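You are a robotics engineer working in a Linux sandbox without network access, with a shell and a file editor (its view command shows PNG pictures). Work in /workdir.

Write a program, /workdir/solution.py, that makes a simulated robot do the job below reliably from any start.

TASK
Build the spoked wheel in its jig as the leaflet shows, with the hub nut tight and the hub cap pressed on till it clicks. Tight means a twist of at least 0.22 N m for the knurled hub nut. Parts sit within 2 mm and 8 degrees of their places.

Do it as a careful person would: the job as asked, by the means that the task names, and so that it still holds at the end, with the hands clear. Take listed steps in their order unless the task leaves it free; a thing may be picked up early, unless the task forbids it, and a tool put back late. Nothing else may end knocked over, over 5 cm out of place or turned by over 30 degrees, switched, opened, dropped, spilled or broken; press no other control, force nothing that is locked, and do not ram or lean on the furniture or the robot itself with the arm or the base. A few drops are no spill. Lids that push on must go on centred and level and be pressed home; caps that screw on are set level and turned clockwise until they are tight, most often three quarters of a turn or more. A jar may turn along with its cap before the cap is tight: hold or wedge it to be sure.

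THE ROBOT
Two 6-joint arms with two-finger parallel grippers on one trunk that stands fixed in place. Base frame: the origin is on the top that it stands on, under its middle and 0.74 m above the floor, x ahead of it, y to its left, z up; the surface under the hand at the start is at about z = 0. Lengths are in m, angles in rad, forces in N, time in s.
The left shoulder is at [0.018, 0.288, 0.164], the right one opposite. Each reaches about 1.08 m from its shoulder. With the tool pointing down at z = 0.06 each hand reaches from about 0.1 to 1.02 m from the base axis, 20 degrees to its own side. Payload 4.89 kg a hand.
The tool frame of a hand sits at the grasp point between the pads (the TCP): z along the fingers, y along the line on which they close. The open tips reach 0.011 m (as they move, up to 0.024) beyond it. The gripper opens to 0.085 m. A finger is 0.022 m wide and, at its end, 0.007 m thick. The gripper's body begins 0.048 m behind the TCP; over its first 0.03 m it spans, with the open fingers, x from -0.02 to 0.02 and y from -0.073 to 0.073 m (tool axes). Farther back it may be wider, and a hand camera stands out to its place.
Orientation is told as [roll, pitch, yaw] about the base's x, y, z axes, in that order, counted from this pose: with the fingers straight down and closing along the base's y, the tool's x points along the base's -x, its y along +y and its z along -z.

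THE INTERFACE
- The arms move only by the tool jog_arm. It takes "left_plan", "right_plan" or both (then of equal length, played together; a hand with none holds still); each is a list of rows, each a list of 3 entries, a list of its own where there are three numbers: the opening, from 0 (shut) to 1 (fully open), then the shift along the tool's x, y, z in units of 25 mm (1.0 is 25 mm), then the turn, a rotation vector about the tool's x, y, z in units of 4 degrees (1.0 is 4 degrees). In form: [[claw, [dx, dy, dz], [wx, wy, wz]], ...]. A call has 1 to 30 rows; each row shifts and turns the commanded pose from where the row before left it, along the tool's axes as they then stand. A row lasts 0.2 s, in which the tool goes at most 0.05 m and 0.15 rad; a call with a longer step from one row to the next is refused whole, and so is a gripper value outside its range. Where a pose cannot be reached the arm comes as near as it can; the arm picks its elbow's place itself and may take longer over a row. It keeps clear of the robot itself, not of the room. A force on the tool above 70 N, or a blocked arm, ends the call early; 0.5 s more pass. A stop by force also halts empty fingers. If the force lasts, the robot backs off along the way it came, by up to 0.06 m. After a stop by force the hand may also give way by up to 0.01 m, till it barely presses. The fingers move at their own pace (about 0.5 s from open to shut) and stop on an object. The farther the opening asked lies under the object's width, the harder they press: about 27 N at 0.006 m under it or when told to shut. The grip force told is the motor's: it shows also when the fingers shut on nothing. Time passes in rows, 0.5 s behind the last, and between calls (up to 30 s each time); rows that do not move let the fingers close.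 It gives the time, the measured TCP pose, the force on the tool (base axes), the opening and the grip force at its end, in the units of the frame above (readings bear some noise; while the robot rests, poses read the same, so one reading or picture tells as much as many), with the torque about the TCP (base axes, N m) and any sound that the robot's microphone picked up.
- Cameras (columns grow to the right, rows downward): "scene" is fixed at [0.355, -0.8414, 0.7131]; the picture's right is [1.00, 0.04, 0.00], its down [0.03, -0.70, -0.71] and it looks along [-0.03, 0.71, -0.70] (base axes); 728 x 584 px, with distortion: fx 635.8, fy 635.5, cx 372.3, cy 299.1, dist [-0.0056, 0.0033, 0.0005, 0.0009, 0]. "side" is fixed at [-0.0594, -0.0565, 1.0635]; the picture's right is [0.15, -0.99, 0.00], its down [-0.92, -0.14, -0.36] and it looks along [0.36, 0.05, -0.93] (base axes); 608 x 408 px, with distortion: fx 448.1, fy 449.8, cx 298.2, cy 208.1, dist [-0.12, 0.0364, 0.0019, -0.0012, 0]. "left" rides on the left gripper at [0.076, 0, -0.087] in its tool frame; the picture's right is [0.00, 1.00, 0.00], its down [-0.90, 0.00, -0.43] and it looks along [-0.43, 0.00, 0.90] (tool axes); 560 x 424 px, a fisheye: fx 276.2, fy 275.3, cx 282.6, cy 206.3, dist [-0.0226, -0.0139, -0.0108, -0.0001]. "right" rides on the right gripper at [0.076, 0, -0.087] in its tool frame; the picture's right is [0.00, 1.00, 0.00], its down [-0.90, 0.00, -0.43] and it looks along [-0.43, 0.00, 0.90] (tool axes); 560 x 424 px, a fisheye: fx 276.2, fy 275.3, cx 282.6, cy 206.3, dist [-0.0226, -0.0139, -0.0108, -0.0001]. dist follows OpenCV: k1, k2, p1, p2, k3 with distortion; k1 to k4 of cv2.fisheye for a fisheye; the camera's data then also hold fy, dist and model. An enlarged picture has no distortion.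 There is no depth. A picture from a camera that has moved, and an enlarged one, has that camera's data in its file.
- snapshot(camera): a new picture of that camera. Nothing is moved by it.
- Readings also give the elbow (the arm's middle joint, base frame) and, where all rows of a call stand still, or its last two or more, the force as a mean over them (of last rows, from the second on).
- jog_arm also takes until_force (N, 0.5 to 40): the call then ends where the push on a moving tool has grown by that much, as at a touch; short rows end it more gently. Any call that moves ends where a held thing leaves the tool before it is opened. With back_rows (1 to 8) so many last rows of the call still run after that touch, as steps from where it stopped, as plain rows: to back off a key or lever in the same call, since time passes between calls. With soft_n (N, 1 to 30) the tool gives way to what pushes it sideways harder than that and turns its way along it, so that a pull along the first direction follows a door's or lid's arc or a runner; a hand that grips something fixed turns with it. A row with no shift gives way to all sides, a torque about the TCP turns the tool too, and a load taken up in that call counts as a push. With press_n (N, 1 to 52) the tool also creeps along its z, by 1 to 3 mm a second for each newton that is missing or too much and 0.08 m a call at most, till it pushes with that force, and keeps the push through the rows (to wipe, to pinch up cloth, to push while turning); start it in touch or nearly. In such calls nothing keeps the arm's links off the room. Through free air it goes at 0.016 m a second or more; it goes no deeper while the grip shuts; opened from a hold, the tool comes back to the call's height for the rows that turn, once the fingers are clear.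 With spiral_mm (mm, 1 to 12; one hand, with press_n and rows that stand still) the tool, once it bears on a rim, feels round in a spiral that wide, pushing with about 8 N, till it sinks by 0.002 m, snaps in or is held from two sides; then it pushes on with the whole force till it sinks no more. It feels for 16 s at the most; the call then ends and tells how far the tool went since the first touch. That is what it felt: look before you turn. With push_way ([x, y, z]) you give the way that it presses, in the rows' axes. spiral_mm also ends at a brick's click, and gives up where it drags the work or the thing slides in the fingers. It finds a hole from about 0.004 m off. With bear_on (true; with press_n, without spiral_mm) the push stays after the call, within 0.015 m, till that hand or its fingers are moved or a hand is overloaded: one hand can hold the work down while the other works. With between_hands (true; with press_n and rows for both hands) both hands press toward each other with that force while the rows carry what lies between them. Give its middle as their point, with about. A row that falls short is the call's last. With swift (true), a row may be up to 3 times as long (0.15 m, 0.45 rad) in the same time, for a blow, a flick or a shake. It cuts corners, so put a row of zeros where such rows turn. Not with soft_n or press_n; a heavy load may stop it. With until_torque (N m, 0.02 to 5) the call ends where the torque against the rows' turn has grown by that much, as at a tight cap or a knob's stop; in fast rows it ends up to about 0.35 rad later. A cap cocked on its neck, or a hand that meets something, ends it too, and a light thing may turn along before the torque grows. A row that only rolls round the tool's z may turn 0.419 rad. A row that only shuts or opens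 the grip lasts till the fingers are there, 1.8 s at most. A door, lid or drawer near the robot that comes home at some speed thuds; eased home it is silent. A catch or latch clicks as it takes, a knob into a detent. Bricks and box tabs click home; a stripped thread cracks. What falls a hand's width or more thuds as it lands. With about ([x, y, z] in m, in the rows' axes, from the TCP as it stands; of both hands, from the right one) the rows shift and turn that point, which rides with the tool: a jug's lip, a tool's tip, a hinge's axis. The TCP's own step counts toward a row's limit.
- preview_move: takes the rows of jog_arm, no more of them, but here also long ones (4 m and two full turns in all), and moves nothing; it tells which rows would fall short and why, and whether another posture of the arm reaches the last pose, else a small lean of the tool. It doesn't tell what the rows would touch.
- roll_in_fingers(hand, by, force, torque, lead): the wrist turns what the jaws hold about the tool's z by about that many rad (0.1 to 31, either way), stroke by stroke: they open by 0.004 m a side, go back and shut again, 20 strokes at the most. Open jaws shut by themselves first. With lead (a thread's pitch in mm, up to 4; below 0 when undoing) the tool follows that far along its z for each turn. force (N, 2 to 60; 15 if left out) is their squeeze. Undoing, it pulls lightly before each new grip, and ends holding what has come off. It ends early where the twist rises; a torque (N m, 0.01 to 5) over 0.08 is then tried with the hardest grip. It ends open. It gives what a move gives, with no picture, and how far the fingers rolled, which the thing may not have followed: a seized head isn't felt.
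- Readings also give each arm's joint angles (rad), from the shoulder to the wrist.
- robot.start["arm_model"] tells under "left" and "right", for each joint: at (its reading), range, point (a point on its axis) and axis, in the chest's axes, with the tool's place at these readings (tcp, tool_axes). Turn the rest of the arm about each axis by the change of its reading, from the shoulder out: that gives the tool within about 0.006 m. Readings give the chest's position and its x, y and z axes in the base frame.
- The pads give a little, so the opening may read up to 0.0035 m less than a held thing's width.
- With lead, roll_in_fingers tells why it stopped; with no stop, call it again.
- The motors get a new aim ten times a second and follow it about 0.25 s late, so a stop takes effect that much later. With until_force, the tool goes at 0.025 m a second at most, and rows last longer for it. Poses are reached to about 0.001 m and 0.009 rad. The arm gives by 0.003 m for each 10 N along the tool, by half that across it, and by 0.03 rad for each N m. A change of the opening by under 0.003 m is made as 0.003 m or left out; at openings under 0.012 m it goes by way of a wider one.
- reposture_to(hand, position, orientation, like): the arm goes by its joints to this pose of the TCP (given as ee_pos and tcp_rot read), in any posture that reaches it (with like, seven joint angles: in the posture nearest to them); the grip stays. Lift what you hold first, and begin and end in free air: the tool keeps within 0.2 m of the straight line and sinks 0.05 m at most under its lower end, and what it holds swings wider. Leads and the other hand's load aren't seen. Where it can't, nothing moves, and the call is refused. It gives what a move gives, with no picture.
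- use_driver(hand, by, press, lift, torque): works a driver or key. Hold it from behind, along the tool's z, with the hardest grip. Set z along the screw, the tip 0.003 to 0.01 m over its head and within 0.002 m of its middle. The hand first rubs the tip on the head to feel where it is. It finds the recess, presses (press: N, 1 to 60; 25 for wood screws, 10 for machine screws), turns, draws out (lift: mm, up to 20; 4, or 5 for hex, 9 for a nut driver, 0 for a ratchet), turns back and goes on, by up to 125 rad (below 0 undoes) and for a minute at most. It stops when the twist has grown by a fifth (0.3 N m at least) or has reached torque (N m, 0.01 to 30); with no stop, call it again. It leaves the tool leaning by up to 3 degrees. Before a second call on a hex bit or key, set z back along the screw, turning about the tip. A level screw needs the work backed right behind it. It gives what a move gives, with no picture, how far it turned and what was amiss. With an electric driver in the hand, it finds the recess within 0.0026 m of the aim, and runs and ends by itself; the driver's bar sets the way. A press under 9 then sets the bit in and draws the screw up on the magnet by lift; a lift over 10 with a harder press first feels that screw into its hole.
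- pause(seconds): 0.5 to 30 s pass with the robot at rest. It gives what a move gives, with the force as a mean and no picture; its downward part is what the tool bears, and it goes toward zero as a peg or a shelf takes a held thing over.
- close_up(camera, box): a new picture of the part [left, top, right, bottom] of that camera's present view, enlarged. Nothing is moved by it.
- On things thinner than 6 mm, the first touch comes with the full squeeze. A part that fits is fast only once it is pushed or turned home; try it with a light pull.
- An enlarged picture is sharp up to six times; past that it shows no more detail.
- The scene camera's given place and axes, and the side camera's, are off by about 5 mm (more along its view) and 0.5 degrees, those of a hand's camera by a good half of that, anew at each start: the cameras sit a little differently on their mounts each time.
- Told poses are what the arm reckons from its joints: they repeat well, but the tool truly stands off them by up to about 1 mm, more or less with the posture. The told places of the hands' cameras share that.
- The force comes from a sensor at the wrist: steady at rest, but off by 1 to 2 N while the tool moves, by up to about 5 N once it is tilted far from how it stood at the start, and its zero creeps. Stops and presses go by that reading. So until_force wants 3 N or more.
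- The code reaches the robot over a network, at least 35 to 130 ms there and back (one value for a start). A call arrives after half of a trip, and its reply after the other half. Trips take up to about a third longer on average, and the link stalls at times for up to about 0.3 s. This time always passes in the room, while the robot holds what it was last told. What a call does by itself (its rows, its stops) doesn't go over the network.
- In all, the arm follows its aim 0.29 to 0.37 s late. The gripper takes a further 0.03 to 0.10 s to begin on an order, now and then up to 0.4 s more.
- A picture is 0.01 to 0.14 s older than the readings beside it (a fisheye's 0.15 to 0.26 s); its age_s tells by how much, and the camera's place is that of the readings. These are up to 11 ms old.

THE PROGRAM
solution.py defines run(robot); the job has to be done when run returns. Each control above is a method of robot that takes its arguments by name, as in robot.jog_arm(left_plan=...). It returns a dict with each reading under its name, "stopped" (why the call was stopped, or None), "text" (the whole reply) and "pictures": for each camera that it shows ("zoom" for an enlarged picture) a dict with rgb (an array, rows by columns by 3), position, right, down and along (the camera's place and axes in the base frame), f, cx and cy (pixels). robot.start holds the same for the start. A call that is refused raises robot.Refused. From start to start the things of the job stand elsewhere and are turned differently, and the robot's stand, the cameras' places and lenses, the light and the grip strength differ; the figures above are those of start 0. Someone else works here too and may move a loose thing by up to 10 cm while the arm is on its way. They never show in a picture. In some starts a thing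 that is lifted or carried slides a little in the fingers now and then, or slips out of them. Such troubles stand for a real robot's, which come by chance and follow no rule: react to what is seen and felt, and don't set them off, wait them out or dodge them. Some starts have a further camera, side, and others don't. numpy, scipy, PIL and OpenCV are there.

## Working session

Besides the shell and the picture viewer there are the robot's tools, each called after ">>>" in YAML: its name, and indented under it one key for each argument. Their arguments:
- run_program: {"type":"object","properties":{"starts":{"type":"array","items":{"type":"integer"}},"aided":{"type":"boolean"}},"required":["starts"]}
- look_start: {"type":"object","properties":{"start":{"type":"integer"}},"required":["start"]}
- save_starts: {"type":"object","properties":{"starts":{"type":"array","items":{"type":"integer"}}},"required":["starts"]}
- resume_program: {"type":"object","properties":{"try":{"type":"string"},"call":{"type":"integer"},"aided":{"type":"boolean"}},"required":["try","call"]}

Start 0 reads:
t: 0.0
left_ee_pos: [0.547, 0.1258, 0.3043]
left_tcp_rot: [-0.002, 0.0, 0.0]
left_contact_force: [0.0, 0.0, 0.0]
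left_wrist_torque: [0.0, 0.0, 0.0]
left_opening: 0.0851
left_gripper_force: 0.1
left_joint angles: [0.305, 0.148, 0.0, 1.52, 1.669, 1.571, 0.305]
left_elbow: [0.1179, 0.395, 0.5841]
right_ee_pos: [0.6256, -0.369, 0.2818]
right_tcp_rot: [-0.004, 0.0, 0.0]
right_contact_force: [0.0, 0.0, 0.0]
right_wrist_torque: [0.0, 0.0, 0.0]
right_opening: 0.0851
right_gripper_force: 0.1
right_joint angles: [-0.148, 0.152, 0.0, 1.573, 1.726, 1.574, -0.148]
right_elbow: [0.1252, -0.423, 0.5841]
chest position: [0.0002, -0.0001, 0.164]
chest axes: [[1.0, 0.0004, 0.0], [-0.0004, 1.0, 0.0], [0.0, 0.0, 1.0]]
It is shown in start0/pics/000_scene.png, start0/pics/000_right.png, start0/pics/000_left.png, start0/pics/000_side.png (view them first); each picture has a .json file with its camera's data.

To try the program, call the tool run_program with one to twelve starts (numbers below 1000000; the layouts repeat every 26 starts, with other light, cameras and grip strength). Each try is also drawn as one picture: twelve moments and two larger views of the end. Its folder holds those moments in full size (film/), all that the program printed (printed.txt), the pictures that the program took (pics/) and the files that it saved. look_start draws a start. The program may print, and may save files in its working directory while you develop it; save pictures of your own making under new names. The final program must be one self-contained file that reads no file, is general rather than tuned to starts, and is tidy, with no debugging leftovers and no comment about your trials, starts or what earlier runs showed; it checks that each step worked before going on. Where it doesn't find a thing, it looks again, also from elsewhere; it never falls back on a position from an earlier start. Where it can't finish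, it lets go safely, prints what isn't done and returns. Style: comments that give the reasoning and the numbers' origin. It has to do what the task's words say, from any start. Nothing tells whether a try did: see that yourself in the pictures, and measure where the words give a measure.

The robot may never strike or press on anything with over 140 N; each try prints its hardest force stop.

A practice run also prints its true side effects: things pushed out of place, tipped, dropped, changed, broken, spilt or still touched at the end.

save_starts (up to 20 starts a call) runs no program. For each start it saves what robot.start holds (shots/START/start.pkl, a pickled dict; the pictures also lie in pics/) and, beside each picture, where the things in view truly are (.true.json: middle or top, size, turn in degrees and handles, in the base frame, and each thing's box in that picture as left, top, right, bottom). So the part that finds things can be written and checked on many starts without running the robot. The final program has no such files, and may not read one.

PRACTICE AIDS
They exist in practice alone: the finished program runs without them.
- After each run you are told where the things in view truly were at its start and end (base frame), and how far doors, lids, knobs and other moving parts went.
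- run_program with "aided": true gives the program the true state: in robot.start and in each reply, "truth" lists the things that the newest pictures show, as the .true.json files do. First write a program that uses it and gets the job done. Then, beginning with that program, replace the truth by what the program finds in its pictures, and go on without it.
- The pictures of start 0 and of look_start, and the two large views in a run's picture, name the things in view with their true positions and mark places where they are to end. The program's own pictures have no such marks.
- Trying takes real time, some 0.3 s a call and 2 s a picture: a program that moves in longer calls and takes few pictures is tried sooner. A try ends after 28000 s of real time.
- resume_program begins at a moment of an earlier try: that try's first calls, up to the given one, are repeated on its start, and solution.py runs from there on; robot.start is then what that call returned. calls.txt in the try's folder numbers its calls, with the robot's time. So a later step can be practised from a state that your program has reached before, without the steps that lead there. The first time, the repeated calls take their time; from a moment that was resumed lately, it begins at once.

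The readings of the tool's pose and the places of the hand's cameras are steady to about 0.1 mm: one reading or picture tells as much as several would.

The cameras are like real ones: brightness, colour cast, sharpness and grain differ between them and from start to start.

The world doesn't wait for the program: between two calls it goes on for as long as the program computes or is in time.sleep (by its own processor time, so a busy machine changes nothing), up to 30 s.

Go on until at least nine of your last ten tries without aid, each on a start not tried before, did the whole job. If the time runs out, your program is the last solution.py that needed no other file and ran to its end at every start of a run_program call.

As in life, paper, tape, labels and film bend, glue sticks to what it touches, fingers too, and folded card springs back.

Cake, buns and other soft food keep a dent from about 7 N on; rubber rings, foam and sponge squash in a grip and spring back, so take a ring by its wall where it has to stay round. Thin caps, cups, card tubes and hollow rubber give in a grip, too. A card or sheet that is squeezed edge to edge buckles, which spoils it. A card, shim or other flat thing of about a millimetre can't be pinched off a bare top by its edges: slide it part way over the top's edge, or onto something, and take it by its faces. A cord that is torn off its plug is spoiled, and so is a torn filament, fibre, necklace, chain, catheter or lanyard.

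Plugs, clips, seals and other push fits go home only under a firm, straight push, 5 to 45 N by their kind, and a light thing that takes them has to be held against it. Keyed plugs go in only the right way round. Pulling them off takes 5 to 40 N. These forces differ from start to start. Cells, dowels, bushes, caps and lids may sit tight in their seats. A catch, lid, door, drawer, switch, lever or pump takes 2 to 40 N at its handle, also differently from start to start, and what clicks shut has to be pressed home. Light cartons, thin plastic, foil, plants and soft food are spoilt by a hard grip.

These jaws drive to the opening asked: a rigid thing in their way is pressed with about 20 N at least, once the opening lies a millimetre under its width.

```bash
cd /workdir; ls -laR . | head -50; cat start0/pics/*.json; nproc; free -g
```

```text
.:
total 16
drwxr-xr-x  4 agent agent 4096 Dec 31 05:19 .
drwxr-xr-x 22 root  root  4096 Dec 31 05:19 ..
drwxr-xr-x  2 agent agent 4096 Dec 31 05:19 pics
drwxr-xr-x  3 agent agent 4096 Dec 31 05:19 start0

./pics:
total 8
drwxr-xr-x 2 agent agent 4096 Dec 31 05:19 .
drwxr-xr-x 4 agent agent 4096 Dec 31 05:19 ..

./start0:
total 12
drwxr-xr-x 3 agent agent 4096 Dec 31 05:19 .
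drwxr-xr-x 4 agent agent 4096 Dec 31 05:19 ..
drwxr-xr-x 2 agent agent 4096 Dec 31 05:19 pics

./start0/pics:
total 1668
drwxr-xr-x 2 agent agent   4096 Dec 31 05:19 .
drwxr-xr-x 3 agent agent   4096 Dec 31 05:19 ..
-rw-r--r-- 1 agent agent    273 Jan  1  1970 000_left.json
-rw-r--r-- 1 agent agent 316561 Jan  1  1970 000_left.png
-rw-r--r-- 1 agent agent    274 Jan  1  1970 000_right.json
-rw-r--r-- 1 agent agent 305593 Jan  1  1970 000_right.png
-rw-r--r-- 1 agent agent    275 Jan  1  1970 000_scene.json
-rw-r--r-- 1 agent agent 646408 Jan  1  1970 000_scene.png
-rw-r--r-- 1 agent agent    277 Jan  1  1970 000_side.json
-rw-r--r-- 1 agent agent 408768 Jan  1  1970 000_side.png
{"position": [0.471, 0.1255, 0.3903], "right": [-0.0019, 1.0, -0.0014], "down": [0.903, 0.0024, 0.4296], "along": [0.4296, -0.0005, -0.903], "f": 276.2, "cx": 282.6, "cy": 206.3, "fy": 275.3, "dist": [-0.0226, -0.0139, -0.0108, -0.0001], "model": "fisheye", "age_s": 0.173}{"position": [0.5489, -0.3688, 0.3685], "right": [-0.0022, 1.0, -0.0033], "down": [0.903, 0.0034, 0.4296], "along": [0.4296, -0.0021, -0.903], "f": 276.2, "cx": 282.6, "cy": 206.3, "fy": 275.3, "dist": [-0.0226, -0.0139, -0.0108, -0.0001], "model": "fisheye", "age_s": 0.23}{"position": [0.355, -0.8414, 0.7131], "right": [0.9993, 0.0363, 0.0], "down": [0.0255, -0.7003, -0.7134], "along": [-0.0259, 0.7129, -0.7008], "f": 635.8, "cx": 372.3, "cy": 299.1, "fy": 635.5, "dist": [-0.0056, 0.0033, 0.0005, 0.0009, 0], "model": "radial", "age_s": 0.035}{"position": [-0.0594, -0.0565, 1.0635], "right": [0.1461, -0.9893, 0.0], "down": [-0.9231, -0.1363, -0.3595], "along": [0.3557, 0.0525, -0.9331], "f": 448.1, "cx": 298.2, "cy": 208.1, "fy": 449.8, "dist": [-0.12, 0.0364, 0.0019, -0.0012, 0], "model": "radial", "age_s": 0.023}2
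               total        used        free      shared  buff/cache   available
Mem:               3           0           3           0           0           3
Swap:              0           0           0
```

View /workdir/start0/pics/000_scene.png

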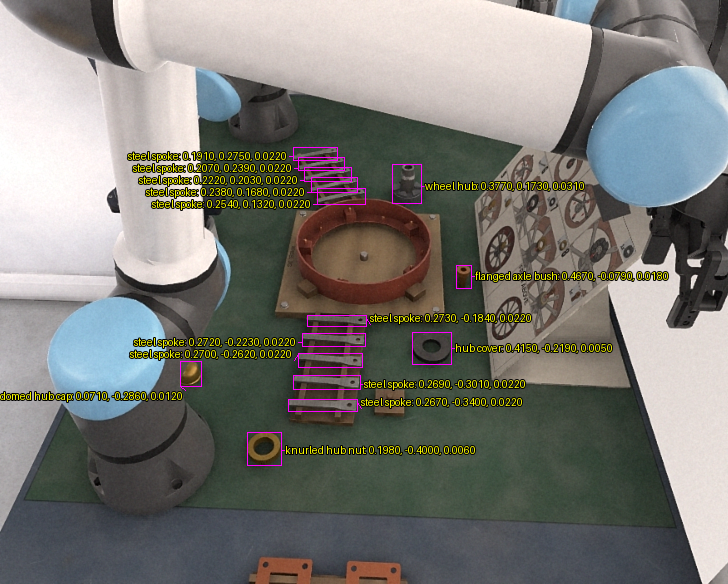

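View /workdir/start0/pics/000_right.png

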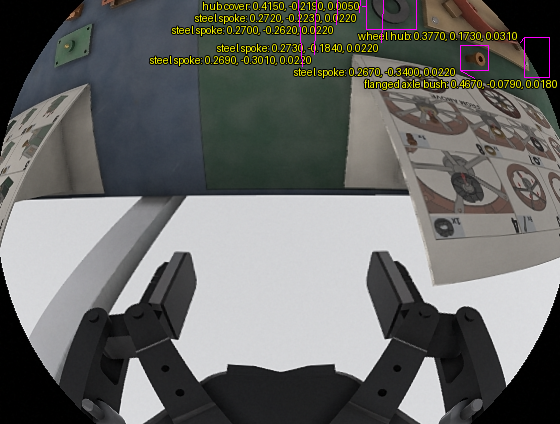

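View /workdir/start0/pics/000_left.png

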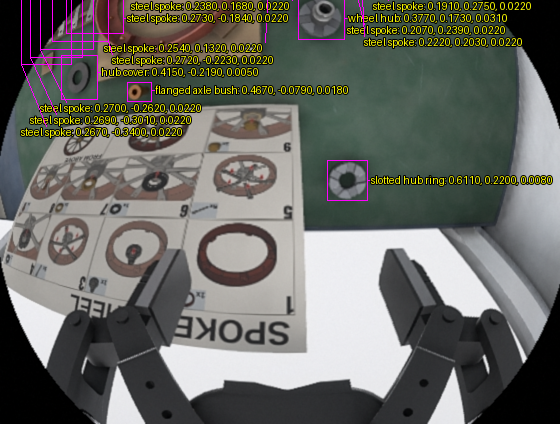

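View /workdir/start0/pics/000_side.png

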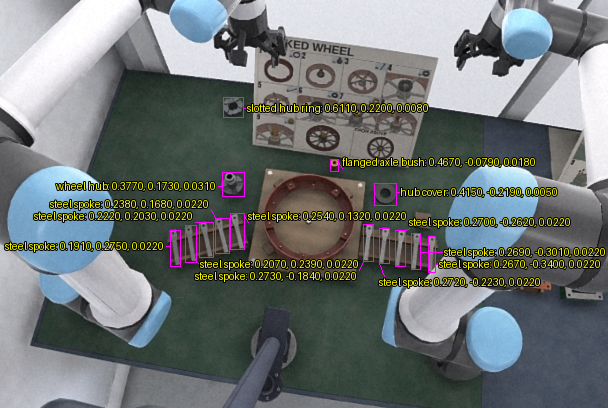

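>>> save_starts:
  starts: [0,1,2,3,4,5,6,7,8,9,10,11,12,13,14,15,16,17,18,19]

```text
shots/0: start.pkl, pics/000_scene.true.json, pics/000_right.true.json, pics/000_left.true.json, pics/000_side.true.json
shots/1: start.pkl, pics/000_scene.true.json, pics/000_right.true.json, pics/000_left.true.json, pics/000_side.true.json
shots/2: start.pkl, pics/000_scene.true.json, pics/000_right.true.json, pics/000_left.true.json, pics/000_side.true.json
shots/3: start.pkl, pics/000_scene.true.json, pics/000_right.true.json, pics/000_left.true.json, pics/000_side.true.json
shots/4: start.pkl, pics/000_scene.true.json, pics/000_right.true.json, pics/000_left.true.json, pics/000_side.true.json
shots/5: start.pkl, pics/000_scene.true.json, pics/000_right.true.json, pics/000_left.true.json, pics/000_side.true.json
shots/6: start.pkl, pics/000_scene.true.json, pics/000_right.true.json, pics/000_left.true.json, pics/000_side.true.json
shots/7: start.pkl, pics/000_scene.true.json, pics/000_right.true.json, pics/000_left.true.json, pics/000_side.true.json
shots/8: start.pkl, pics/000_scene.true.json, pics/000_right.true.json, pics/000_left.true.json, pics/000_side.true.json
shots/9: start.pkl, pics/000_scene.true.json, pics/000_right.true.json, pics/000_left.true.json, pics/000_side.true.json
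shots/10: start.pkl, pics/000_scene.true.json, pics/000_right.true.json, pics/000_left.true.json, pics/000_side.true.json
shots/11: start.pkl, pics/000_scene.true.json, pics/000_right.true.json, pics/000_left.true.json, pics/000_side.true.json
shots/12: start.pkl, pics/000_scene.true.json, pics/000_right.true.json, pics/000_left.true.json, pics/000_side.true.json
shots/13: start.pkl, pics/000_scene.true.json, pics/000_right.true.json, pics/000_left.true.json, pics/000_side.true.json
shots/14: start.pkl, pics/000_scene.true.json, pics/000_right.true.json, pics/000_left.true.json, pics/000_side.true.json
shots/15: start.pkl, pics/000_scene.true.json, pics/000_right.true.json, pics/000_left.true.json, pics/000_side.true.json
shots/16: start.pkl, pics/000_scene.true.json, pics/000_right.true.json, pics/000_left.true.json, pics/000_side.true.json
shots/17: start.pkl, pics/000_scene.true.json, pics/000_right.true.json, pics/000_left.true.json, pics/000_side.true.json
shots/18: start.pkl, pics/000_scene.true.json, pics/000_right.true.json, pics/000_left.true.json, pics/000_side.true.json
shots/19: start.pkl, pics/000_scene.true.json, pics/000_right.true.json, pics/000_left.true.json, pics/000_side.true.json
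```

```bash
cd /workdir; ls; ls shots shots/0 shots/0/* | head -60
```

```text
pics
shots
start0
shots/0/start.pkl

shots:
0
1
10
11
12
13
14
15
16
17
18
19
2
3
4
5
6
7
8
9

shots/0:
pics
start.pkl

shots/0/pics:
000_left.json
000_left.png
000_left.true.json
000_right.json
000_right.png
000_right.true.json
000_scene.json
000_scene.png
000_scene.true.json
000_side.json
000_side.png
000_side.true.json
```

>>> save_starts:
  starts: [20,21,22,23,24,25]

```text
shots/20: start.pkl, pics/000_scene.true.json, pics/000_right.true.json, pics/000_left.true.json, pics/000_side.true.json
shots/21: start.pkl, pics/000_scene.true.json, pics/000_right.true.json, pics/000_left.true.json, pics/000_side.true.json
start 22: the simulator could not run this start; take another
shots/23: start.pkl, pics/000_scene.true.json, pics/000_right.true.json, pics/000_left.true.json, pics/000_side.true.json
shots/24: start.pkl, pics/000_scene.true.json, pics/000_right.true.json, pics/000_left.true.json, pics/000_side.true.json
shots/25: start.pkl, pics/000_scene.true.json, pics/000_right.true.json, pics/000_left.true.json, pics/000_side.true.json
```

```bash
cd /workdir; cat shots/0/pics/000_side.true.json; echo; python3 -c "
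import pickle
d=pickle.load(open('shots/0/start.pkl','rb'))
for k,v in d.items():
    if k=='pictures':
        for c,p in v.items(): print(c,{a:(b if a!='rgb' else b.shape) for a,b in p.items()})
    else: print(k,':',v)
"; python3 -c "import sys,cv2,scipy,numpy;print(sys.version,cv2.__version__,scipy.__version__,numpy.__version__)"; pip list 2>/dev/null
```

```text
{"time_s": 0.0, "things": [{"name": "wheel hub", "centre": [0.377, 0.173, 0.031], "size": [0.056, 0.056, 0.062], "yaw": -96.0, "tilt": 0, "foot_top_z": [0.0, 0.062], "box": [222, 172, 244, 196]}, {"name": "slotted hub ring", "centre": [0.611, 0.22, 0.008], "size": [0.056, 0.056, 0.016], "yaw": 10.0, "tilt": 0, "foot_top_z": [0.0, 0.017], "box": [223, 97, 243, 117]}, {"name": "hub cover", "centre": [0.415, -0.219, 0.005], "size": [0.056, 0.056, 0.009], "yaw": -125.0, "tilt": 0, "foot_top_z": [0.0, 0.009], "box": [374, 183, 396, 205]}, {"name": "steel spoke", "centre": [0.191, 0.275, 0.022], "size": [0.09, 0.016, 0.004], "yaw": 22.0, "tilt": 0, "foot_top_z": [0.02, 0.024], "box": [170, 230, 180, 266]}, {"name": "steel spoke", "centre": [0.207, 0.239, 0.022], "size": [0.09, 0.016, 0.004], "yaw": 23.0, "tilt": 0, "foot_top_z": [0.02, 0.024], "box": [185, 225, 196, 262]}, {"name": "steel spoke", "centre": [0.222, 0.203, 0.022], "size": [0.09, 0.016, 0.004], "yaw": 24.0, "tilt": 0, "foot_top_z": [0.02, 0.024], "box": [199, 222, 213, 257]}, {"name": "steel spoke", "centre": [0.238, 0.168, 0.022], "size": [0.09, 0.016, 0.004], "yaw": 25.0, "tilt": 0, "foot_top_z": [0.02, 0.024], "box": [215, 218, 229, 253]}, {"name": "steel spoke", "centre": [0.254, 0.132, 0.022], "size": [0.09, 0.016, 0.004], "yaw": 24.0, "tilt": 0, "foot_top_z": [0.02, 0.024], "box": [230, 213, 244, 249]}, {"name": "steel spoke", "centre": [0.273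, -0.184, 0.022], "size": [0.09, 0.016, 0.004], "yaw": -1.0, "tilt": 0, "foot_top_z": [0.02, 0.024], "box": [363, 224, 373, 261]}, {"name": "steel spoke", "centre": [0.272, -0.223, 0.022], "size": [0.09, 0.016, 0.004], "yaw": -2.0, "tilt": 0, "foot_top_z": [0.02, 0.024], "box": [379, 228, 389, 263]}, {"name": "steel spoke", "centre": [0.27, -0.262, 0.022], "size": [0.09, 0.016, 0.004], "yaw": -4.0, "tilt": 0, "foot_top_z": [0.02, 0.024], "box": [395, 230, 405, 266]}, {"name": "steel spoke", "centre": [0.269, -0.301, 0.022], "size": [0.09, 0.016, 0.004], "yaw": -2.0, "tilt": 0, "foot_top_z": [0.02, 0.024], "box": [411, 233, 420, 269]}, {"name": "steel spoke", "centre": [0.267, -0.34, 0.022], "size": [0.09, 0.016, 0.004], "yaw": -1.0, "tilt": 0, "foot_top_z": [0.02, 0.024], "box": [428, 236, 435, 272]}, {"name": "flanged axle bush", "centre": [0.467, -0.079, 0.018], "size": [0.021, 0.021, 0.036], "yaw": 24.0, "tilt": 0, "foot_top_z": [0.0, 0.036], "box": [330, 159, 338, 171]}, {"name": "knurled hub nut", "centre": [0.198, -0.4, 0.006], "size": [0.042, 0.042, 0.011], "yaw": 85.0, "tilt": 0, "foot_top_z": [0.0, 0.011]}, {"name": "domed hub cap", "centre": [0.071, -0.286, 0.012], "size": [0.032, 0.032, 0.023], "yaw": -167.0, "tilt": 0, "foot_top_z": [0.0, 0.023]}]}
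stopped : None
text : t: 0.0
left_ee_pos: [0.547, 0.1258, 0.3043]
left_tcp_rot: [-0.002, 0.0, 0.0]
left_contact_force: [0.0, 0.0, 0.0]
left_wrist_torque: [0.0, 0.0, 0.0]
left_opening: 0.0851
left_gripper_force: 0.1
left_joint angles: [0.305, 0.148, 0.0, 1.52, 1.669, 1.571, 0.305]
left_elbow: [0.1179, 0.395, 0.5841]
right_ee_pos: [0.6256, -0.369, 0.2818]
right_tcp_rot: [-0.004, 0.0, 0.0]
right_contact_force: [0.0, 0.0, 0.0]
right_wrist_torque: [0.0, 0.0, 0.0]
right_opening: 0.0851
right_gripper_force: 0.1
right_joint angles: [-0.148, 0.152, 0.0, 1.573, 1.726, 1.574, -0.148]
right_elbow: [0.1252, -0.423, 0.5841]
chest position: [0.0002, -0.0001, 0.164]
chest axes: [[1.0, 0.0004, 0.0], [-0.0004, 1.0, 0.0], [0.0, 0.0, 1.0]]
t : 0.0
left_ee_pos : [0.547, 0.1258, 0.3043]
left_tcp_rot : [-0.002, 0.0, 0.0]
left_contact_force : [0.0, 0.0, 0.0]
left_wrist_torque : [0.0, 0.0, 0.0]
left_opening : 0.0851
left_gripper_force : 0.1
left_joint angles : [0.305, 0.148, 0.0, 1.52, 1.669, 1.571, 0.305]
left_elbow : [0.1179, 0.395, 0.5841]
right_ee_pos : [0.6256, -0.369, 0.2818]
right_tcp_rot : [-0.004, 0.0, 0.0]
right_contact_force : [0.0, 0.0, 0.0]
right_wrist_torque : [0.0, 0.0, 0.0]
right_opening : 0.0851
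right_gripper_force : 0.1
right_joint angles : [-0.148, 0.152, 0.0, 1.573, 1.726, 1.574, -0.148]
right_elbow : [0.1252, -0.423, 0.5841]
chest position : [0.0002, -0.0001, 0.164]
chest axes : [[1.0, 0.0004, 0.0], [-0.0004, 1.0, 0.0], [0.0, 0.0, 1.0]]
scene {'position': array([ 0.355 , -0.8414,  0.7131]), 'right': array([0.9993, 0.0363, 0.    ]), 'down': array([ 0.0255, -0.7003, -0.7134]), 'along': array([-0.0259,  0.7129, -0.7008]), 'f': 635.8, 'cx': 372.3, 'cy': 299.1, 'fy': 635.5, 'dist': array([-0.0056,  0.0033,  0.0005,  0.0009,  0.    ]), 'model': 'radial', 'age_s': 0.035, 'rgb': (584, 728, 3)}
right {'position': array([ 0.5489, -0.3688,  0.3685]), 'right': array([-0.0022,  1.    , -0.0033]), 'down': array([0.903 , 0.0034, 0.4296]), 'along': array([ 0.4296, -0.0021, -0.903 ]), 'f': 276.2, 'cx': 282.6, 'cy': 206.3, 'fy': 275.3, 'dist': array([-0.0226, -0.0139, -0.0108, -0.0001]), 'model': 'fisheye', 'age_s': 0.23, 'rgb': (424, 560, 3)}
left {'position': array([0.471 , 0.1255, 0.3903]), 'right': array([-0.0019,  1.    , -0.0014]), 'down': array([0.903 , 0.0024, 0.4296]), 'along': array([ 4.296e-01, -5.000e-04, -9.030e-01]), 'f': 276.2, 'cx': 282.6, 'cy': 206.3, 'fy': 275.3, 'dist': array([-0.0226, -0.0139, -0.0108, -0.0001]), 'model': 'fisheye', 'age_s': 0.173, 'rgb': (424, 560, 3)}
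side {'position': array([-0.0594, -0.0565,  1.0635]), 'right': array([ 0.1461, -0.9893,  0.    ]), 'down': array([-0.9231, -0.1363, -0.3595]), 'along': array([ 0.3557,  0.0525, -0.9331]), 'f': 448.1, 'cx': 298.2, 'cy': 208.1, 'fy': 449.8, 'dist': array([-0.12  ,  0.0364,  0.0019, -0.0012,  0.    ]), 'model': 'radial', 'age_s': 0.023, 'rgb': (408, 608, 3)}
arm_model : {'left': {'at': [0.30561, 0.148, 0.0, 1.52018, 1.66906, 1.5701, 0.30561], 'range': [[-2.96706, 2.96706], [-1.65806, 1.95477], [0.0, 0.0], [0.03491, 2.86234], [-1.15192, 4.76475], [-2.96706, 2.96706], [-3.05433, 3.05433]], 'point': [[0.06, 0.42, 0.0], [0.0185, 0.2884, 0.0], [0.0185, 0.2884, 0.0], [0.1177, 0.3945, 0.4204], [0.4897, 0.277, 0.3823], [0.4515, 0.1559, 0.3823], [0.5469, 0.1258, 0.2823]], 'axis': [[0.0, 0.0, -1.0], [0.3009, 0.9536, 0.0], [0.0, 0.0, 0.0], [0.3009, 0.9536, 0.0], [-0.3009, -0.9536, 0.0], [0.9536, -0.3009, 0.0009], [-0.0006, 0.0009, 1.0]], 'slides': [False, False, False, False, False, False, False], 'tcp': [0.547, 0.1256, 0.1403], 'tool_axes': [[-1.0, 0.0001, -0.0006], [0.0001, 1.0, -0.0009], [0.0006, -0.0009, -1.0]]}, 'right': {'at': [-0.14765, 0.15219, 0.0, 1.57289, 1.72596, 1.57341, -0.14783], 'range': [[-2.96706, 2.96706], [-1.65806, 1.95477], [0.0, 0.0], [0.03491, 2.86234], [-1.15192, 4.76475], [-2.96706, 2.96706], [-3.05433, 3.05433]], 'point': [[0.06, -0.42, 0.0], [0.0803, -0.2835, 0.0], [0.0803, -0.2835, 0.0], [0.1248, -0.4226, 0.4201], [0.5079, -0.4796, 0.3599], [0.5266, -0.3539, 0.3599], [0.6256, -0.3689, 0.2599]], 'axis': [[0.0, 0.0, 1.0], [0.1471, 0.9891, 0.0], [0.0, 0.0, 0.0], [0.1471, 0.9891, 0.0], [-0.1471, -0.9891, 0.0], [-0.9891, 0.1471, -0.0008], [0.0004, -0.0027, -1.0]], 'slides': [False, False, False, False, False, False, False], 'tcp': [0.6256, -0.3693, 0.1179], 'tool_axes':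 [[-1.0, -0.0001, -0.0004], [-0.0001, 1.0, -0.0027], [0.0004, -0.0027, -1.0]]}}
3.13.15 (main, Aug  5 2026, 12:25:43) [GCC 15.3.0] 4.12.0 1.16.1 2.3.5
```

```bash
cd /workdir; mkdir -p dev view; cat > dev/mosaic.py <<'E'
import pickle,cv2,numpy as np,os,json,glob
def load(s): return pickle.load(open(f'/workdir/shots/{s}/start.pkl','rb'))
ss=[s for s in range(26) if os.path.exists(f'shots/{s}/start.pkl')]
for k in range(0,len(ss),9):
    im=np.zeros((3*480,3*640,3),np.uint8)
    for i,s in enumerate(ss[k:k+9]):
        d=load(s); p=d['pictures']['scene']['rgb']
        p=cv2.resize(p,(640,480),interpolation=cv2.INTER_AREA)[:,:,::-1].copy()
        cv2.putText(p,str(s),(5,30),0,1,(0,255,255),2)
        im[i//3*480:i//3*480+480,i%3*640:i%3*640+640]=p
    cv2.imwrite(f'view/scenes{k//9}.jpg',im)
for s in ss:
    d=load(s)
    T={}
    for f in glob.glob(f'shots/{s}/pics/*.true.json'):
        for t in json.load(open(f))['things']:
            T[(t['name'],tuple(t['centre']))]=t
    print(s,list(d['pictures']),[ (p['rgb'].shape[:2],p.get('model')) for p in d['pictures'].values()][:2],d['left_ee_pos'],d['right_ee_pos'],d['chest position'],d['chest axes'][0])
    print('   spokes',sum(1 for k in T if 'spoke' in k[0]), set((k[0],tuple(t['size'])) for k,t in T.items() if 'spoke' in k[0]))
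    print('   ',[(k[0],k[1],t['size'][0],t['size'][2]) for k,t in T.items() if 'spoke' not in k[0]])
E
python3 dev/mosaic.py
```

```text
0 ['scene', 'right', 'left', 'side'] [((584, 728), 'radial'), ((424, 560), 'fisheye')] [0.547, 0.1258, 0.3043] [0.6256, -0.369, 0.2818] [0.0002, -0.0001, 0.164] [1.0, 0.0004, 0.0]
   spokes 10 {('steel spoke', (0.09, 0.016, 0.004))}
    [('wheel hub', (0.377, 0.173, 0.031), 0.056, 0.062), ('slotted hub ring', (0.611, 0.22, 0.008), 0.056, 0.016), ('hub cover', (0.415, -0.219, 0.005), 0.056, 0.009), ('flanged axle bush', (0.467, -0.079, 0.018), 0.021, 0.036), ('knurled hub nut', (0.198, -0.4, 0.006), 0.042, 0.011), ('domed hub cap', (0.071, -0.286, 0.012), 0.032, 0.023)]
1 ['scene', 'right', 'left', 'side'] [((584, 728), 'radial'), ((424, 560), 'fisheye')] [0.5552, 0.0838, 0.3413] [0.6009, -0.4914, 0.327] [-0.0, 0.0, 0.164] [1.0, 0.0, 0.0]
   spokes 10 {('steel spoke', (0.09, 0.016, 0.004))}
    [('wheel hub', (0.07, 0.201, 0.031), 0.056, 0.062), ('slotted hub ring', (0.402, 0.253, 0.008), 0.056, 0.016), ('hub cover', (0.37, -0.206, 0.005), 0.056, 0.009), ('flanged axle bush', (0.301, -0.481, 0.018), 0.021, 0.036), ('knurled hub nut', (0.499, -0.336, 0.006), 0.042, 0.011), ('domed hub cap', (0.378, -0.406, 0.012), 0.032, 0.023)]
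2 ['scene', 'right', 'left', 'side'] [((584, 728), 'radial'), ((424, 560), 'fisheye')] [0.551, 0.1061, 0.2952] [0.5804, -0.4044, 0.278] [0.0, -0.0, 0.164] [1.0, 0.0, 0.0]
   spokes 10 {('steel spoke', (0.09, 0.016, 0.004))}
    [('wheel hub', (0.389, 0.129, 0.031), 0.056, 0.062), ('slotted hub ring', (0.432, 0.276, 0.008), 0.056, 0.016), ('hub cover', (0.321, -0.47, 0.005), 0.056, 0.009), ('flanged axle bush', (0.414, -0.374, 0.018), 0.021, 0.036), ('knurled hub nut', (0.087, -0.189, 0.006), 0.042, 0.011), ('domed hub cap', (0.162, -0.256, 0.012), 0.032, 0.023)]
3 ['scene', 'right', 'left', 'side'] [((584, 728), 'radial'), ((424, 560), 'fisheye')] [0.5356, 0.1685, 0.2639] [0.6714, -0.2657, 0.2829] [-0.0, -0.0001, 0.1641] [1.0, 0.0004, 0.0]
   spokes 10 {('steel spoke', (0.09, 0.016, 0.004))}
    [('wheel hub', (0.409, 0.386, 0.031), 0.056, 0.062), ('slotted hub ring', (0.289, 0.215, 0.008), 0.056, 0.016), ('hub cover', (0.548, -0.385, 0.005), 0.056, 0.009), ('flanged axle bush', (0.407, -0.354, 0.018), 0.021, 0.036), ('knurled hub nut', (0.561, -0.275, 0.006), 0.042, 0.011), ('domed hub cap', (0.344, -0.242, 0.012), 0.032, 0.023)]
4 ['scene', 'right', 'left', 'side'] [((584, 728), 'radial'), ((424, 560), 'fisheye')] [0.5383, 0.1588, 0.306] [0.5136, -0.225, 0.3565] [0.0002, -0.0, 0.1639] [1.0, 0.0, 0.0]
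   spokes 10 {('steel spoke', (0.09, 0.016, 0.004))}
    [('wheel hub', (0.584, 0.314, 0.031), 0.056, 0.062), ('slotted hub ring', (0.489, 0.173, 0.008), 0.056, 0.016), ('hub cover', (0.388, -0.221, 0.005), 0.056, 0.009), ('flanged axle bush', (0.412, -0.311, 0.018), 0.021, 0.036), ('knurled hub nut', (0.052, -0.295, 0.006), 0.042, 0.011), ('domed hub cap', (0.442, -0.417, 0.012), 0.032, 0.023)]
5 ['scene', 'right', 'left', 'side'] [((584, 728), 'radial'), ((424, 560), 'fisheye')] [0.517, 0.218, 0.3121] [0.5878, -0.2486, 0.346] [0.0001, 0.0, 0.1641] [1.0, 0.0, 0.0]
   spokes 10 {('steel spoke', (0.09, 0.016, 0.004))}
    [('wheel hub', (0.329, 0.382, 0.031), 0.056, 0.062), ('slotted hub ring', (0.366, 0.214, 0.008), 0.056, 0.016), ('hub cover', (0.361, -0.245, 0.005), 0.056, 0.009), ('flanged axle bush', (0.046, -0.154, 0.018), 0.021, 0.036), ('knurled hub nut', (0.445, -0.322, 0.006), 0.042, 0.011), ('domed hub cap', (0.387, -0.395, 0.012), 0.032, 0.023)]
6 ['scene', 'right', 'left', 'side'] [((584, 728), 'radial'), ((424, 560), 'fisheye')] [0.5919, 0.1729, 0.3374] [0.5242, -0.1988, 0.3312] [-0.0, 0.0001, 0.1639] [1.0, 0.0004, 0.0]
   spokes 10 {('steel spoke', (0.09, 0.016, 0.004))}
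    [('wheel hub', (0.437, 0.33, 0.031), 0.056, 0.062), ('slotted hub ring', (0.303, 0.384, 0.008), 0.056, 0.016), ('hub cover', (0.366, -0.218, 0.005), 0.056, 0.009), ('flanged axle bush', (0.464, -0.27, 0.018), 0.021, 0.036), ('knurled hub nut', (0.408, -0.426, 0.006), 0.042, 0.011), ('domed hub cap', (0.489, -0.208, 0.012), 0.032, 0.023)]
7 ['scene', 'right', 'left', 'side'] [((584, 728), 'radial'), ((424, 560), 'fisheye')] [0.4743, 0.0033, 0.2765] [0.5957, -0.4716, 0.3199] [0.0001, -0.0001, 0.164] [1.0, 0.0, 0.0]
   spokes 10 {('steel spoke', (0.09, 0.016, 0.004))}
    [('wheel hub', (0.358, 0.211, 0.031), 0.056, 0.062), ('slotted hub ring', (0.366, 0.314, 0.008), 0.056, 0.016), ('hub cover', (0.396, -0.52, 0.005), 0.056, 0.009), ('flanged axle bush', (0.377, -0.302, 0.018), 0.021, 0.036), ('knurled hub nut', (0.413, -0.24, 0.006), 0.042, 0.011), ('domed hub cap', (0.463, -0.437, 0.012), 0.032, 0.023)]
8 ['scene', 'right', 'left', 'side'] [((584, 728), 'radial'), ((424, 560), 'fisheye')] [0.5429, 0.14, 0.2659] [0.6331, -0.385, 0.3252] [-0.0, 0.0, 0.164] [1.0, 0.0004, 0.0]
   spokes 10 {('steel spoke', (0.09, 0.016, 0.004))}
    [('wheel hub', (0.117, 0.29, 0.031), 0.056, 0.062), ('slotted hub ring', (0.374, 0.278, 0.008), 0.056, 0.016), ('hub cover', (0.572, -0.261, 0.005), 0.056, 0.009), ('flanged axle bush', (0.184, -0.427, 0.018), 0.021, 0.036), ('knurled hub nut', (0.155, -0.231, 0.006), 0.042, 0.011), ('domed hub cap', (0.362, -0.261, 0.012), 0.032, 0.023)]
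9 ['scene', 'right', 'left', 'side'] [((584, 728), 'radial'), ((424, 560), 'fisheye')] [0.5528, 0.0946, 0.3283] [0.614, -0.3524, 0.3433] [-0.0, 0.0001, 0.164] [1.0, 0.0, 0.0]
   spokes 10 {('steel spoke', (0.09, 0.016, 0.004))}
    [('wheel hub', (0.376, 0.262, 0.031), 0.056, 0.062), ('slotted hub ring', (0.364, 0.14, 0.008), 0.056, 0.016), ('hub cover', (0.356, -0.253, 0.005), 0.056, 0.009), ('flanged axle bush', (0.2, -0.502, 0.018), 0.021, 0.036), ('knurled hub nut', (0.377, -0.446, 0.006), 0.042, 0.011), ('domed hub cap', (0.491, -0.377, 0.012), 0.032, 0.023)]
10 ['scene', 'right', 'left', 'side'] [((584, 728), 'radial'), ((424, 560), 'fisheye')] [0.5582, 0.0523, 0.3109] [0.6507, -0.421, 0.3155] [-0.0, 0.0001, 0.164] [1.0, 0.0, 0.0]
   spokes 10 {('steel spoke', (0.09, 0.016, 0.004))}
    [('wheel hub', (0.311, 0.359, 0.031), 0.056, 0.062), ('slotted hub ring', (0.364, 0.141, 0.008), 0.056, 0.016), ('hub cover', (0.076, -0.276, 0.005), 0.056, 0.009), ('flanged axle bush', (0.504, -0.395, 0.018), 0.021, 0.036), ('knurled hub nut', (0.354, -0.281, 0.006), 0.042, 0.011), ('domed hub cap', (0.37, -0.458, 0.012), 0.032, 0.023)]
11 ['scene', 'right', 'left', 'side'] [((584, 728), 'radial'), ((424, 560), 'fisheye')] [0.5382, 0.1578, 0.3337] [0.5484, -0.3743, 0.3645] [-0.0, 0.0001, 0.1638] [1.0, 0.0004, 0.0]
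   spokes 10 {('steel spoke', (0.09, 0.016, 0.004))}
    [('wheel hub', (0.187, 0.401, 0.031), 0.056, 0.062), ('slotted hub ring', (0.463, 0.276, 0.008), 0.056, 0.016), ('hub cover', (0.551, -0.388, 0.005), 0.056, 0.009), ('flanged axle bush', (0.141, -0.245, 0.018), 0.021, 0.036), ('knurled hub nut', (0.376, -0.468, 0.006), 0.042, 0.011), ('domed hub cap', (0.293, -0.489, 0.012), 0.032, 0.023)]
12 ['scene', 'right', 'left', 'side'] [((584, 728), 'radial'), ((424, 560), 'fisheye')] [0.5454, 0.1315, 0.2788] [0.604, -0.4161, 0.3401] [0.0, 0.0, 0.164] [1.0, 0.0, 0.0]
   spokes 10 {('steel spoke', (0.09, 0.016, 0.004))}
    [('wheel hub', (0.38, 0.221, 0.031), 0.056, 0.062), ('slotted hub ring', (0.371, 0.338, 0.008), 0.056, 0.016), ('hub cover', (0.101, -0.202, 0.005), 0.056, 0.009), ('flanged axle bush', (0.419, -0.358, 0.018), 0.021, 0.036), ('knurled hub nut', (0.484, -0.389, 0.006), 0.042, 0.011), ('domed hub cap', (0.426, -0.411, 0.012), 0.032, 0.023)]
13 ['scene', 'right', 'left', 'side'] [((584, 728), 'radial'), ((424, 560), 'fisheye')] [0.5754, 0.2064, 0.3495] [0.6211, -0.3955, 0.3304] [-0.0, -0.0001, 0.1639] [1.0, 0.0, 0.0]
   spokes 10 {('steel spoke', (0.09, 0.016, 0.004))}
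    [('wheel hub', (0.356, 0.279, 0.031), 0.056, 0.062), ('slotted hub ring', (0.193, 0.428, 0.008), 0.056, 0.016), ('hub cover', (0.316, -0.471, 0.005), 0.056, 0.009), ('flanged axle bush', (0.45, -0.008, 0.018), 0.021, 0.036), ('knurled hub nut', (0.406, -0.249, 0.006), 0.042, 0.011), ('domed hub cap', (0.426, -0.349, 0.012), 0.032, 0.023)]
14 ['scene', 'right', 'left', 'side'] [((584, 728), 'radial'), ((424, 560), 'fisheye')] [0.4683, 0.0782, 0.3707] [0.3646, -0.7077, 0.2662] [-0.0001, -0.0001, 0.1639] [1.0, 0.0004, 0.0]
   spokes 10 {('steel spoke', (0.09, 0.016, 0.004))}
    [('wheel hub', (0.301, 0.236, 0.031), 0.056, 0.062), ('slotted hub ring', (0.369, 0.12, 0.008), 0.056, 0.016), ('hub cover', (-0.01, -0.202, 0.005), 0.056, 0.009), ('flanged axle bush', (0.404, -0.367, 0.018), 0.021, 0.036), ('knurled hub nut', (0.214, -0.486, 0.006), 0.042, 0.011), ('domed hub cap', (0.34, -0.284, 0.012), 0.032, 0.023)]
15 ['scene', 'right', 'left', 'side'] [((584, 728), 'radial'), ((424, 560), 'fisheye')] [0.516, 0.2202, 0.309] [0.6422, -0.3018, 0.2749] [-0.0001, 0.0, 0.164] [1.0, 0.0004, 0.0]
   spokes 10 {('steel spoke', (0.09, 0.016, 0.004))}
    [('wheel hub', (0.39, 0.417, 0.031), 0.056, 0.062), ('slotted hub ring', (0.347, 0.165, 0.008), 0.056, 0.016), ('hub cover', (0.498, -0.319, 0.005), 0.056, 0.009), ('flanged axle bush', (0.218, -0.474, 0.018), 0.021, 0.036), ('knurled hub nut', (0.305, -0.454, 0.006), 0.042, 0.011), ('domed hub cap', (0.348, -0.213, 0.012), 0.032, 0.023)]
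16 ['scene', 'right', 'left', 'side'] [((584, 728), 'radial'), ((424, 560), 'fisheye')] [0.526, 0.1957, 0.3739] [0.6141, -0.2622, 0.3452] [0.0, 0.0, 0.1639] [1.0, 0.0004, 0.0]
   spokes 10 {('steel spoke', (0.09, 0.016, 0.004))}
    [('wheel hub', (0.329, 0.398, 0.031), 0.056, 0.062), ('slotted hub ring', (0.368, 0.196, 0.008), 0.056, 0.016), ('hub cover', (0.359, -0.233, 0.005), 0.056, 0.009), ('flanged axle bush', (0.584, -0.268, 0.018), 0.021, 0.036), ('knurled hub nut', (0.322, -0.391, 0.006), 0.042, 0.011), ('domed hub cap', (0.457, -0.268, 0.012), 0.032, 0.023)]
17 ['scene', 'right', 'left', 'side'] [((584, 728), 'radial'), ((424, 560), 'fisheye')] [0.5327, 0.2638, 0.3405] [0.611, -0.2114, 0.2883] [-0.0001, -0.0001, 0.1639] [1.0, 0.0, 0.0]
   spokes 10 {('steel spoke', (0.09, 0.016, 0.004))}
    [('wheel hub', (0.395, 0.336, 0.031), 0.056, 0.062), ('slotted hub ring', (0.444, 0.173, 0.008), 0.056, 0.016), ('hub cover', (0.191, -0.481, 0.005), 0.056, 0.009), ('flanged axle bush', (0.434, -0.185, 0.018), 0.021, 0.036), ('knurled hub nut', (0.453, -0.337, 0.006), 0.042, 0.011), ('domed hub cap', (0.526, -0.272, 0.012), 0.032, 0.023)]
18 ['scene', 'right', 'left', 'side'] [((584, 728), 'radial'), ((424, 560), 'fisheye')] [0.5608, 0.2179, 0.3362] [0.6633, -0.3626, 0.2744] [0.0, 0.0, 0.164] [1.0, 0.0004, 0.0]
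   spokes 10 {('steel spoke', (0.09, 0.016, 0.004))}
    [('wheel hub', (0.293, 0.419, 0.031), 0.056, 0.062), ('slotted hub ring', (0.392, 0.154, 0.008), 0.056, 0.016), ('hub cover', (0.356, -0.2, 0.005), 0.056, 0.009), ('flanged axle bush', (0.314, -0.276, 0.018), 0.021, 0.036), ('knurled hub nut', (0.435, -0.313, 0.006), 0.042, 0.011), ('domed hub cap', (0.564, -0.385, 0.012), 0.032, 0.023)]
19 ['scene', 'right', 'left', 'side'] [((584, 728), 'radial'), ((424, 560), 'fisheye')] [0.4873, 0.2781, 0.3409] [0.661, -0.2911, 0.2675] [-0.0002, 0.0, 0.1639] [1.0, 0.0004, 0.0]
   spokes 10 {('steel spoke', (0.09, 0.016, 0.004))}
    [('wheel hub', (0.539, 0.353, 0.031), 0.056, 0.062), ('slotted hub ring', (0.315, 0.151, 0.008), 0.056, 0.016), ('hub cover', (0.381, -0.212, 0.005), 0.056, 0.009), ('flanged axle bush', (0.488, -0.276, 0.018), 0.021, 0.036), ('knurled hub nut', (0.454, -0.332, 0.006), 0.042, 0.011), ('domed hub cap', (0.124, -0.197, 0.012), 0.032, 0.023)]
20 ['scene', 'right', 'left', 'side'] [((584, 728), 'radial'), ((424, 560), 'fisheye')] [0.525, 0.1972, 0.3673] [0.4985, -0.2575, 0.2954] [-0.0, 0.0001, 0.164] [1.0, 0.0, 0.0]
   spokes 10 {('steel spoke', (0.09, 0.016, 0.004))}
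    [('wheel hub', (0.426, 0.155, 0.031), 0.056, 0.062), ('slotted hub ring', (0.175, 0.304, 0.008), 0.056, 0.016), ('hub cover', (0.43, -0.27, 0.005), 0.056, 0.009), ('flanged axle bush', (0.536, -0.246, 0.018), 0.021, 0.036), ('knurled hub nut', (0.28, -0.414, 0.006), 0.042, 0.011), ('domed hub cap', (0.457, -0.41, 0.012), 0.032, 0.023)]
21 ['scene', 'right', 'left', 'side'] [((584, 728), 'radial'), ((424, 560), 'fisheye')] [0.6411, 0.2415, 0.3015] [0.5351, -0.3057, 0.3002] [0.0001, -0.0, 0.164] [1.0, 0.0, 0.0]
   spokes 10 {('steel spoke', (0.09, 0.016, 0.004))}
    [('wheel hub', (0.321, 0.379, 0.031), 0.056, 0.062), ('slotted hub ring', (0.278, 0.244, 0.008), 0.056, 0.016), ('hub cover', (0.596, -0.203, 0.005), 0.056, 0.009), ('flanged axle bush', (0.319, -0.252, 0.018), 0.021, 0.036), ('knurled hub nut', (0.54, -0.357, 0.006), 0.042, 0.011), ('domed hub cap', (0.478, -0.391, 0.012), 0.032, 0.023)]
23 ['scene', 'right', 'left', 'side'] [((584, 728), 'radial'), ((424, 560), 'fisheye')] [0.5764, 0.1735, 0.2687] [0.6506, -0.3014, 0.3052] [0.0001, -0.0002, 0.1639] [1.0, 0.0004, 0.0]
   spokes 10 {('steel spoke', (0.09, 0.016, 0.004))}
    [('wheel hub', (0.327, 0.371, 0.031), 0.056, 0.062), ('slotted hub ring', (0.508, 0.244, 0.008), 0.056, 0.016), ('hub cover', (0.415, -0.201, 0.005), 0.056, 0.009), ('flanged axle bush', (0.369, -0.196, 0.009), 0.021, 0.036), ('knurled hub nut', (0.382, -0.391, 0.006), 0.042, 0.011), ('domed hub cap', (0.293, -0.432, 0.012), 0.032, 0.023)]
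24 ['scene', 'right', 'left', 'side'] [((584, 728), 'radial'), ((424, 560), 'fisheye')] [0.5575, 0.0621, 0.3648] [0.6207, -0.3718, 0.3227] [-0.0, 0.0, 0.1639] [1.0, 0.0004, 0.0]
   spokes 10 {('steel spoke', (0.09, 0.016, 0.004))}
    [('wheel hub', (0.447, 0.277, 0.031), 0.056, 0.062), ('slotted hub ring', (0.406, 0.167, 0.008), 0.056, 0.016), ('hub cover', (0.588, -0.406, 0.005), 0.056, 0.009), ('knurled hub nut', (0.365, -0.529, 0.006), 0.042, 0.011), ('domed hub cap', (0.485, -0.377, 0.012), 0.032, 0.023), ('leaflet', (0.579, -0.09, 0.133), 0.42, 0.265)]
25 ['scene', 'right', 'left', 'side'] [((584, 728), 'radial'), ((424, 560), 'fisheye')] [0.5359, 0.1656, 0.3447] [0.5497, -0.2748, 0.2994] [0.0, 0.0, 0.164] [1.0, 0.0, 0.0]
   spokes 10 {('steel spoke', (0.09, 0.016, 0.004))}
    [('wheel hub', (0.553, 0.238, 0.031), 0.056, 0.062), ('slotted hub ring', (0.346, 0.25, 0.008), 0.056, 0.016), ('hub cover', (0.449, -0.238, 0.005), 0.056, 0.009), ('flanged axle bush', (0.358, -0.443, 0.018), 0.021, 0.036), ('knurled hub nut', (0.458, -0.421, 0.006), 0.042, 0.011), ('domed hub cap', (0.606, -0.343, 0.012), 0.032, 0.023)]
```

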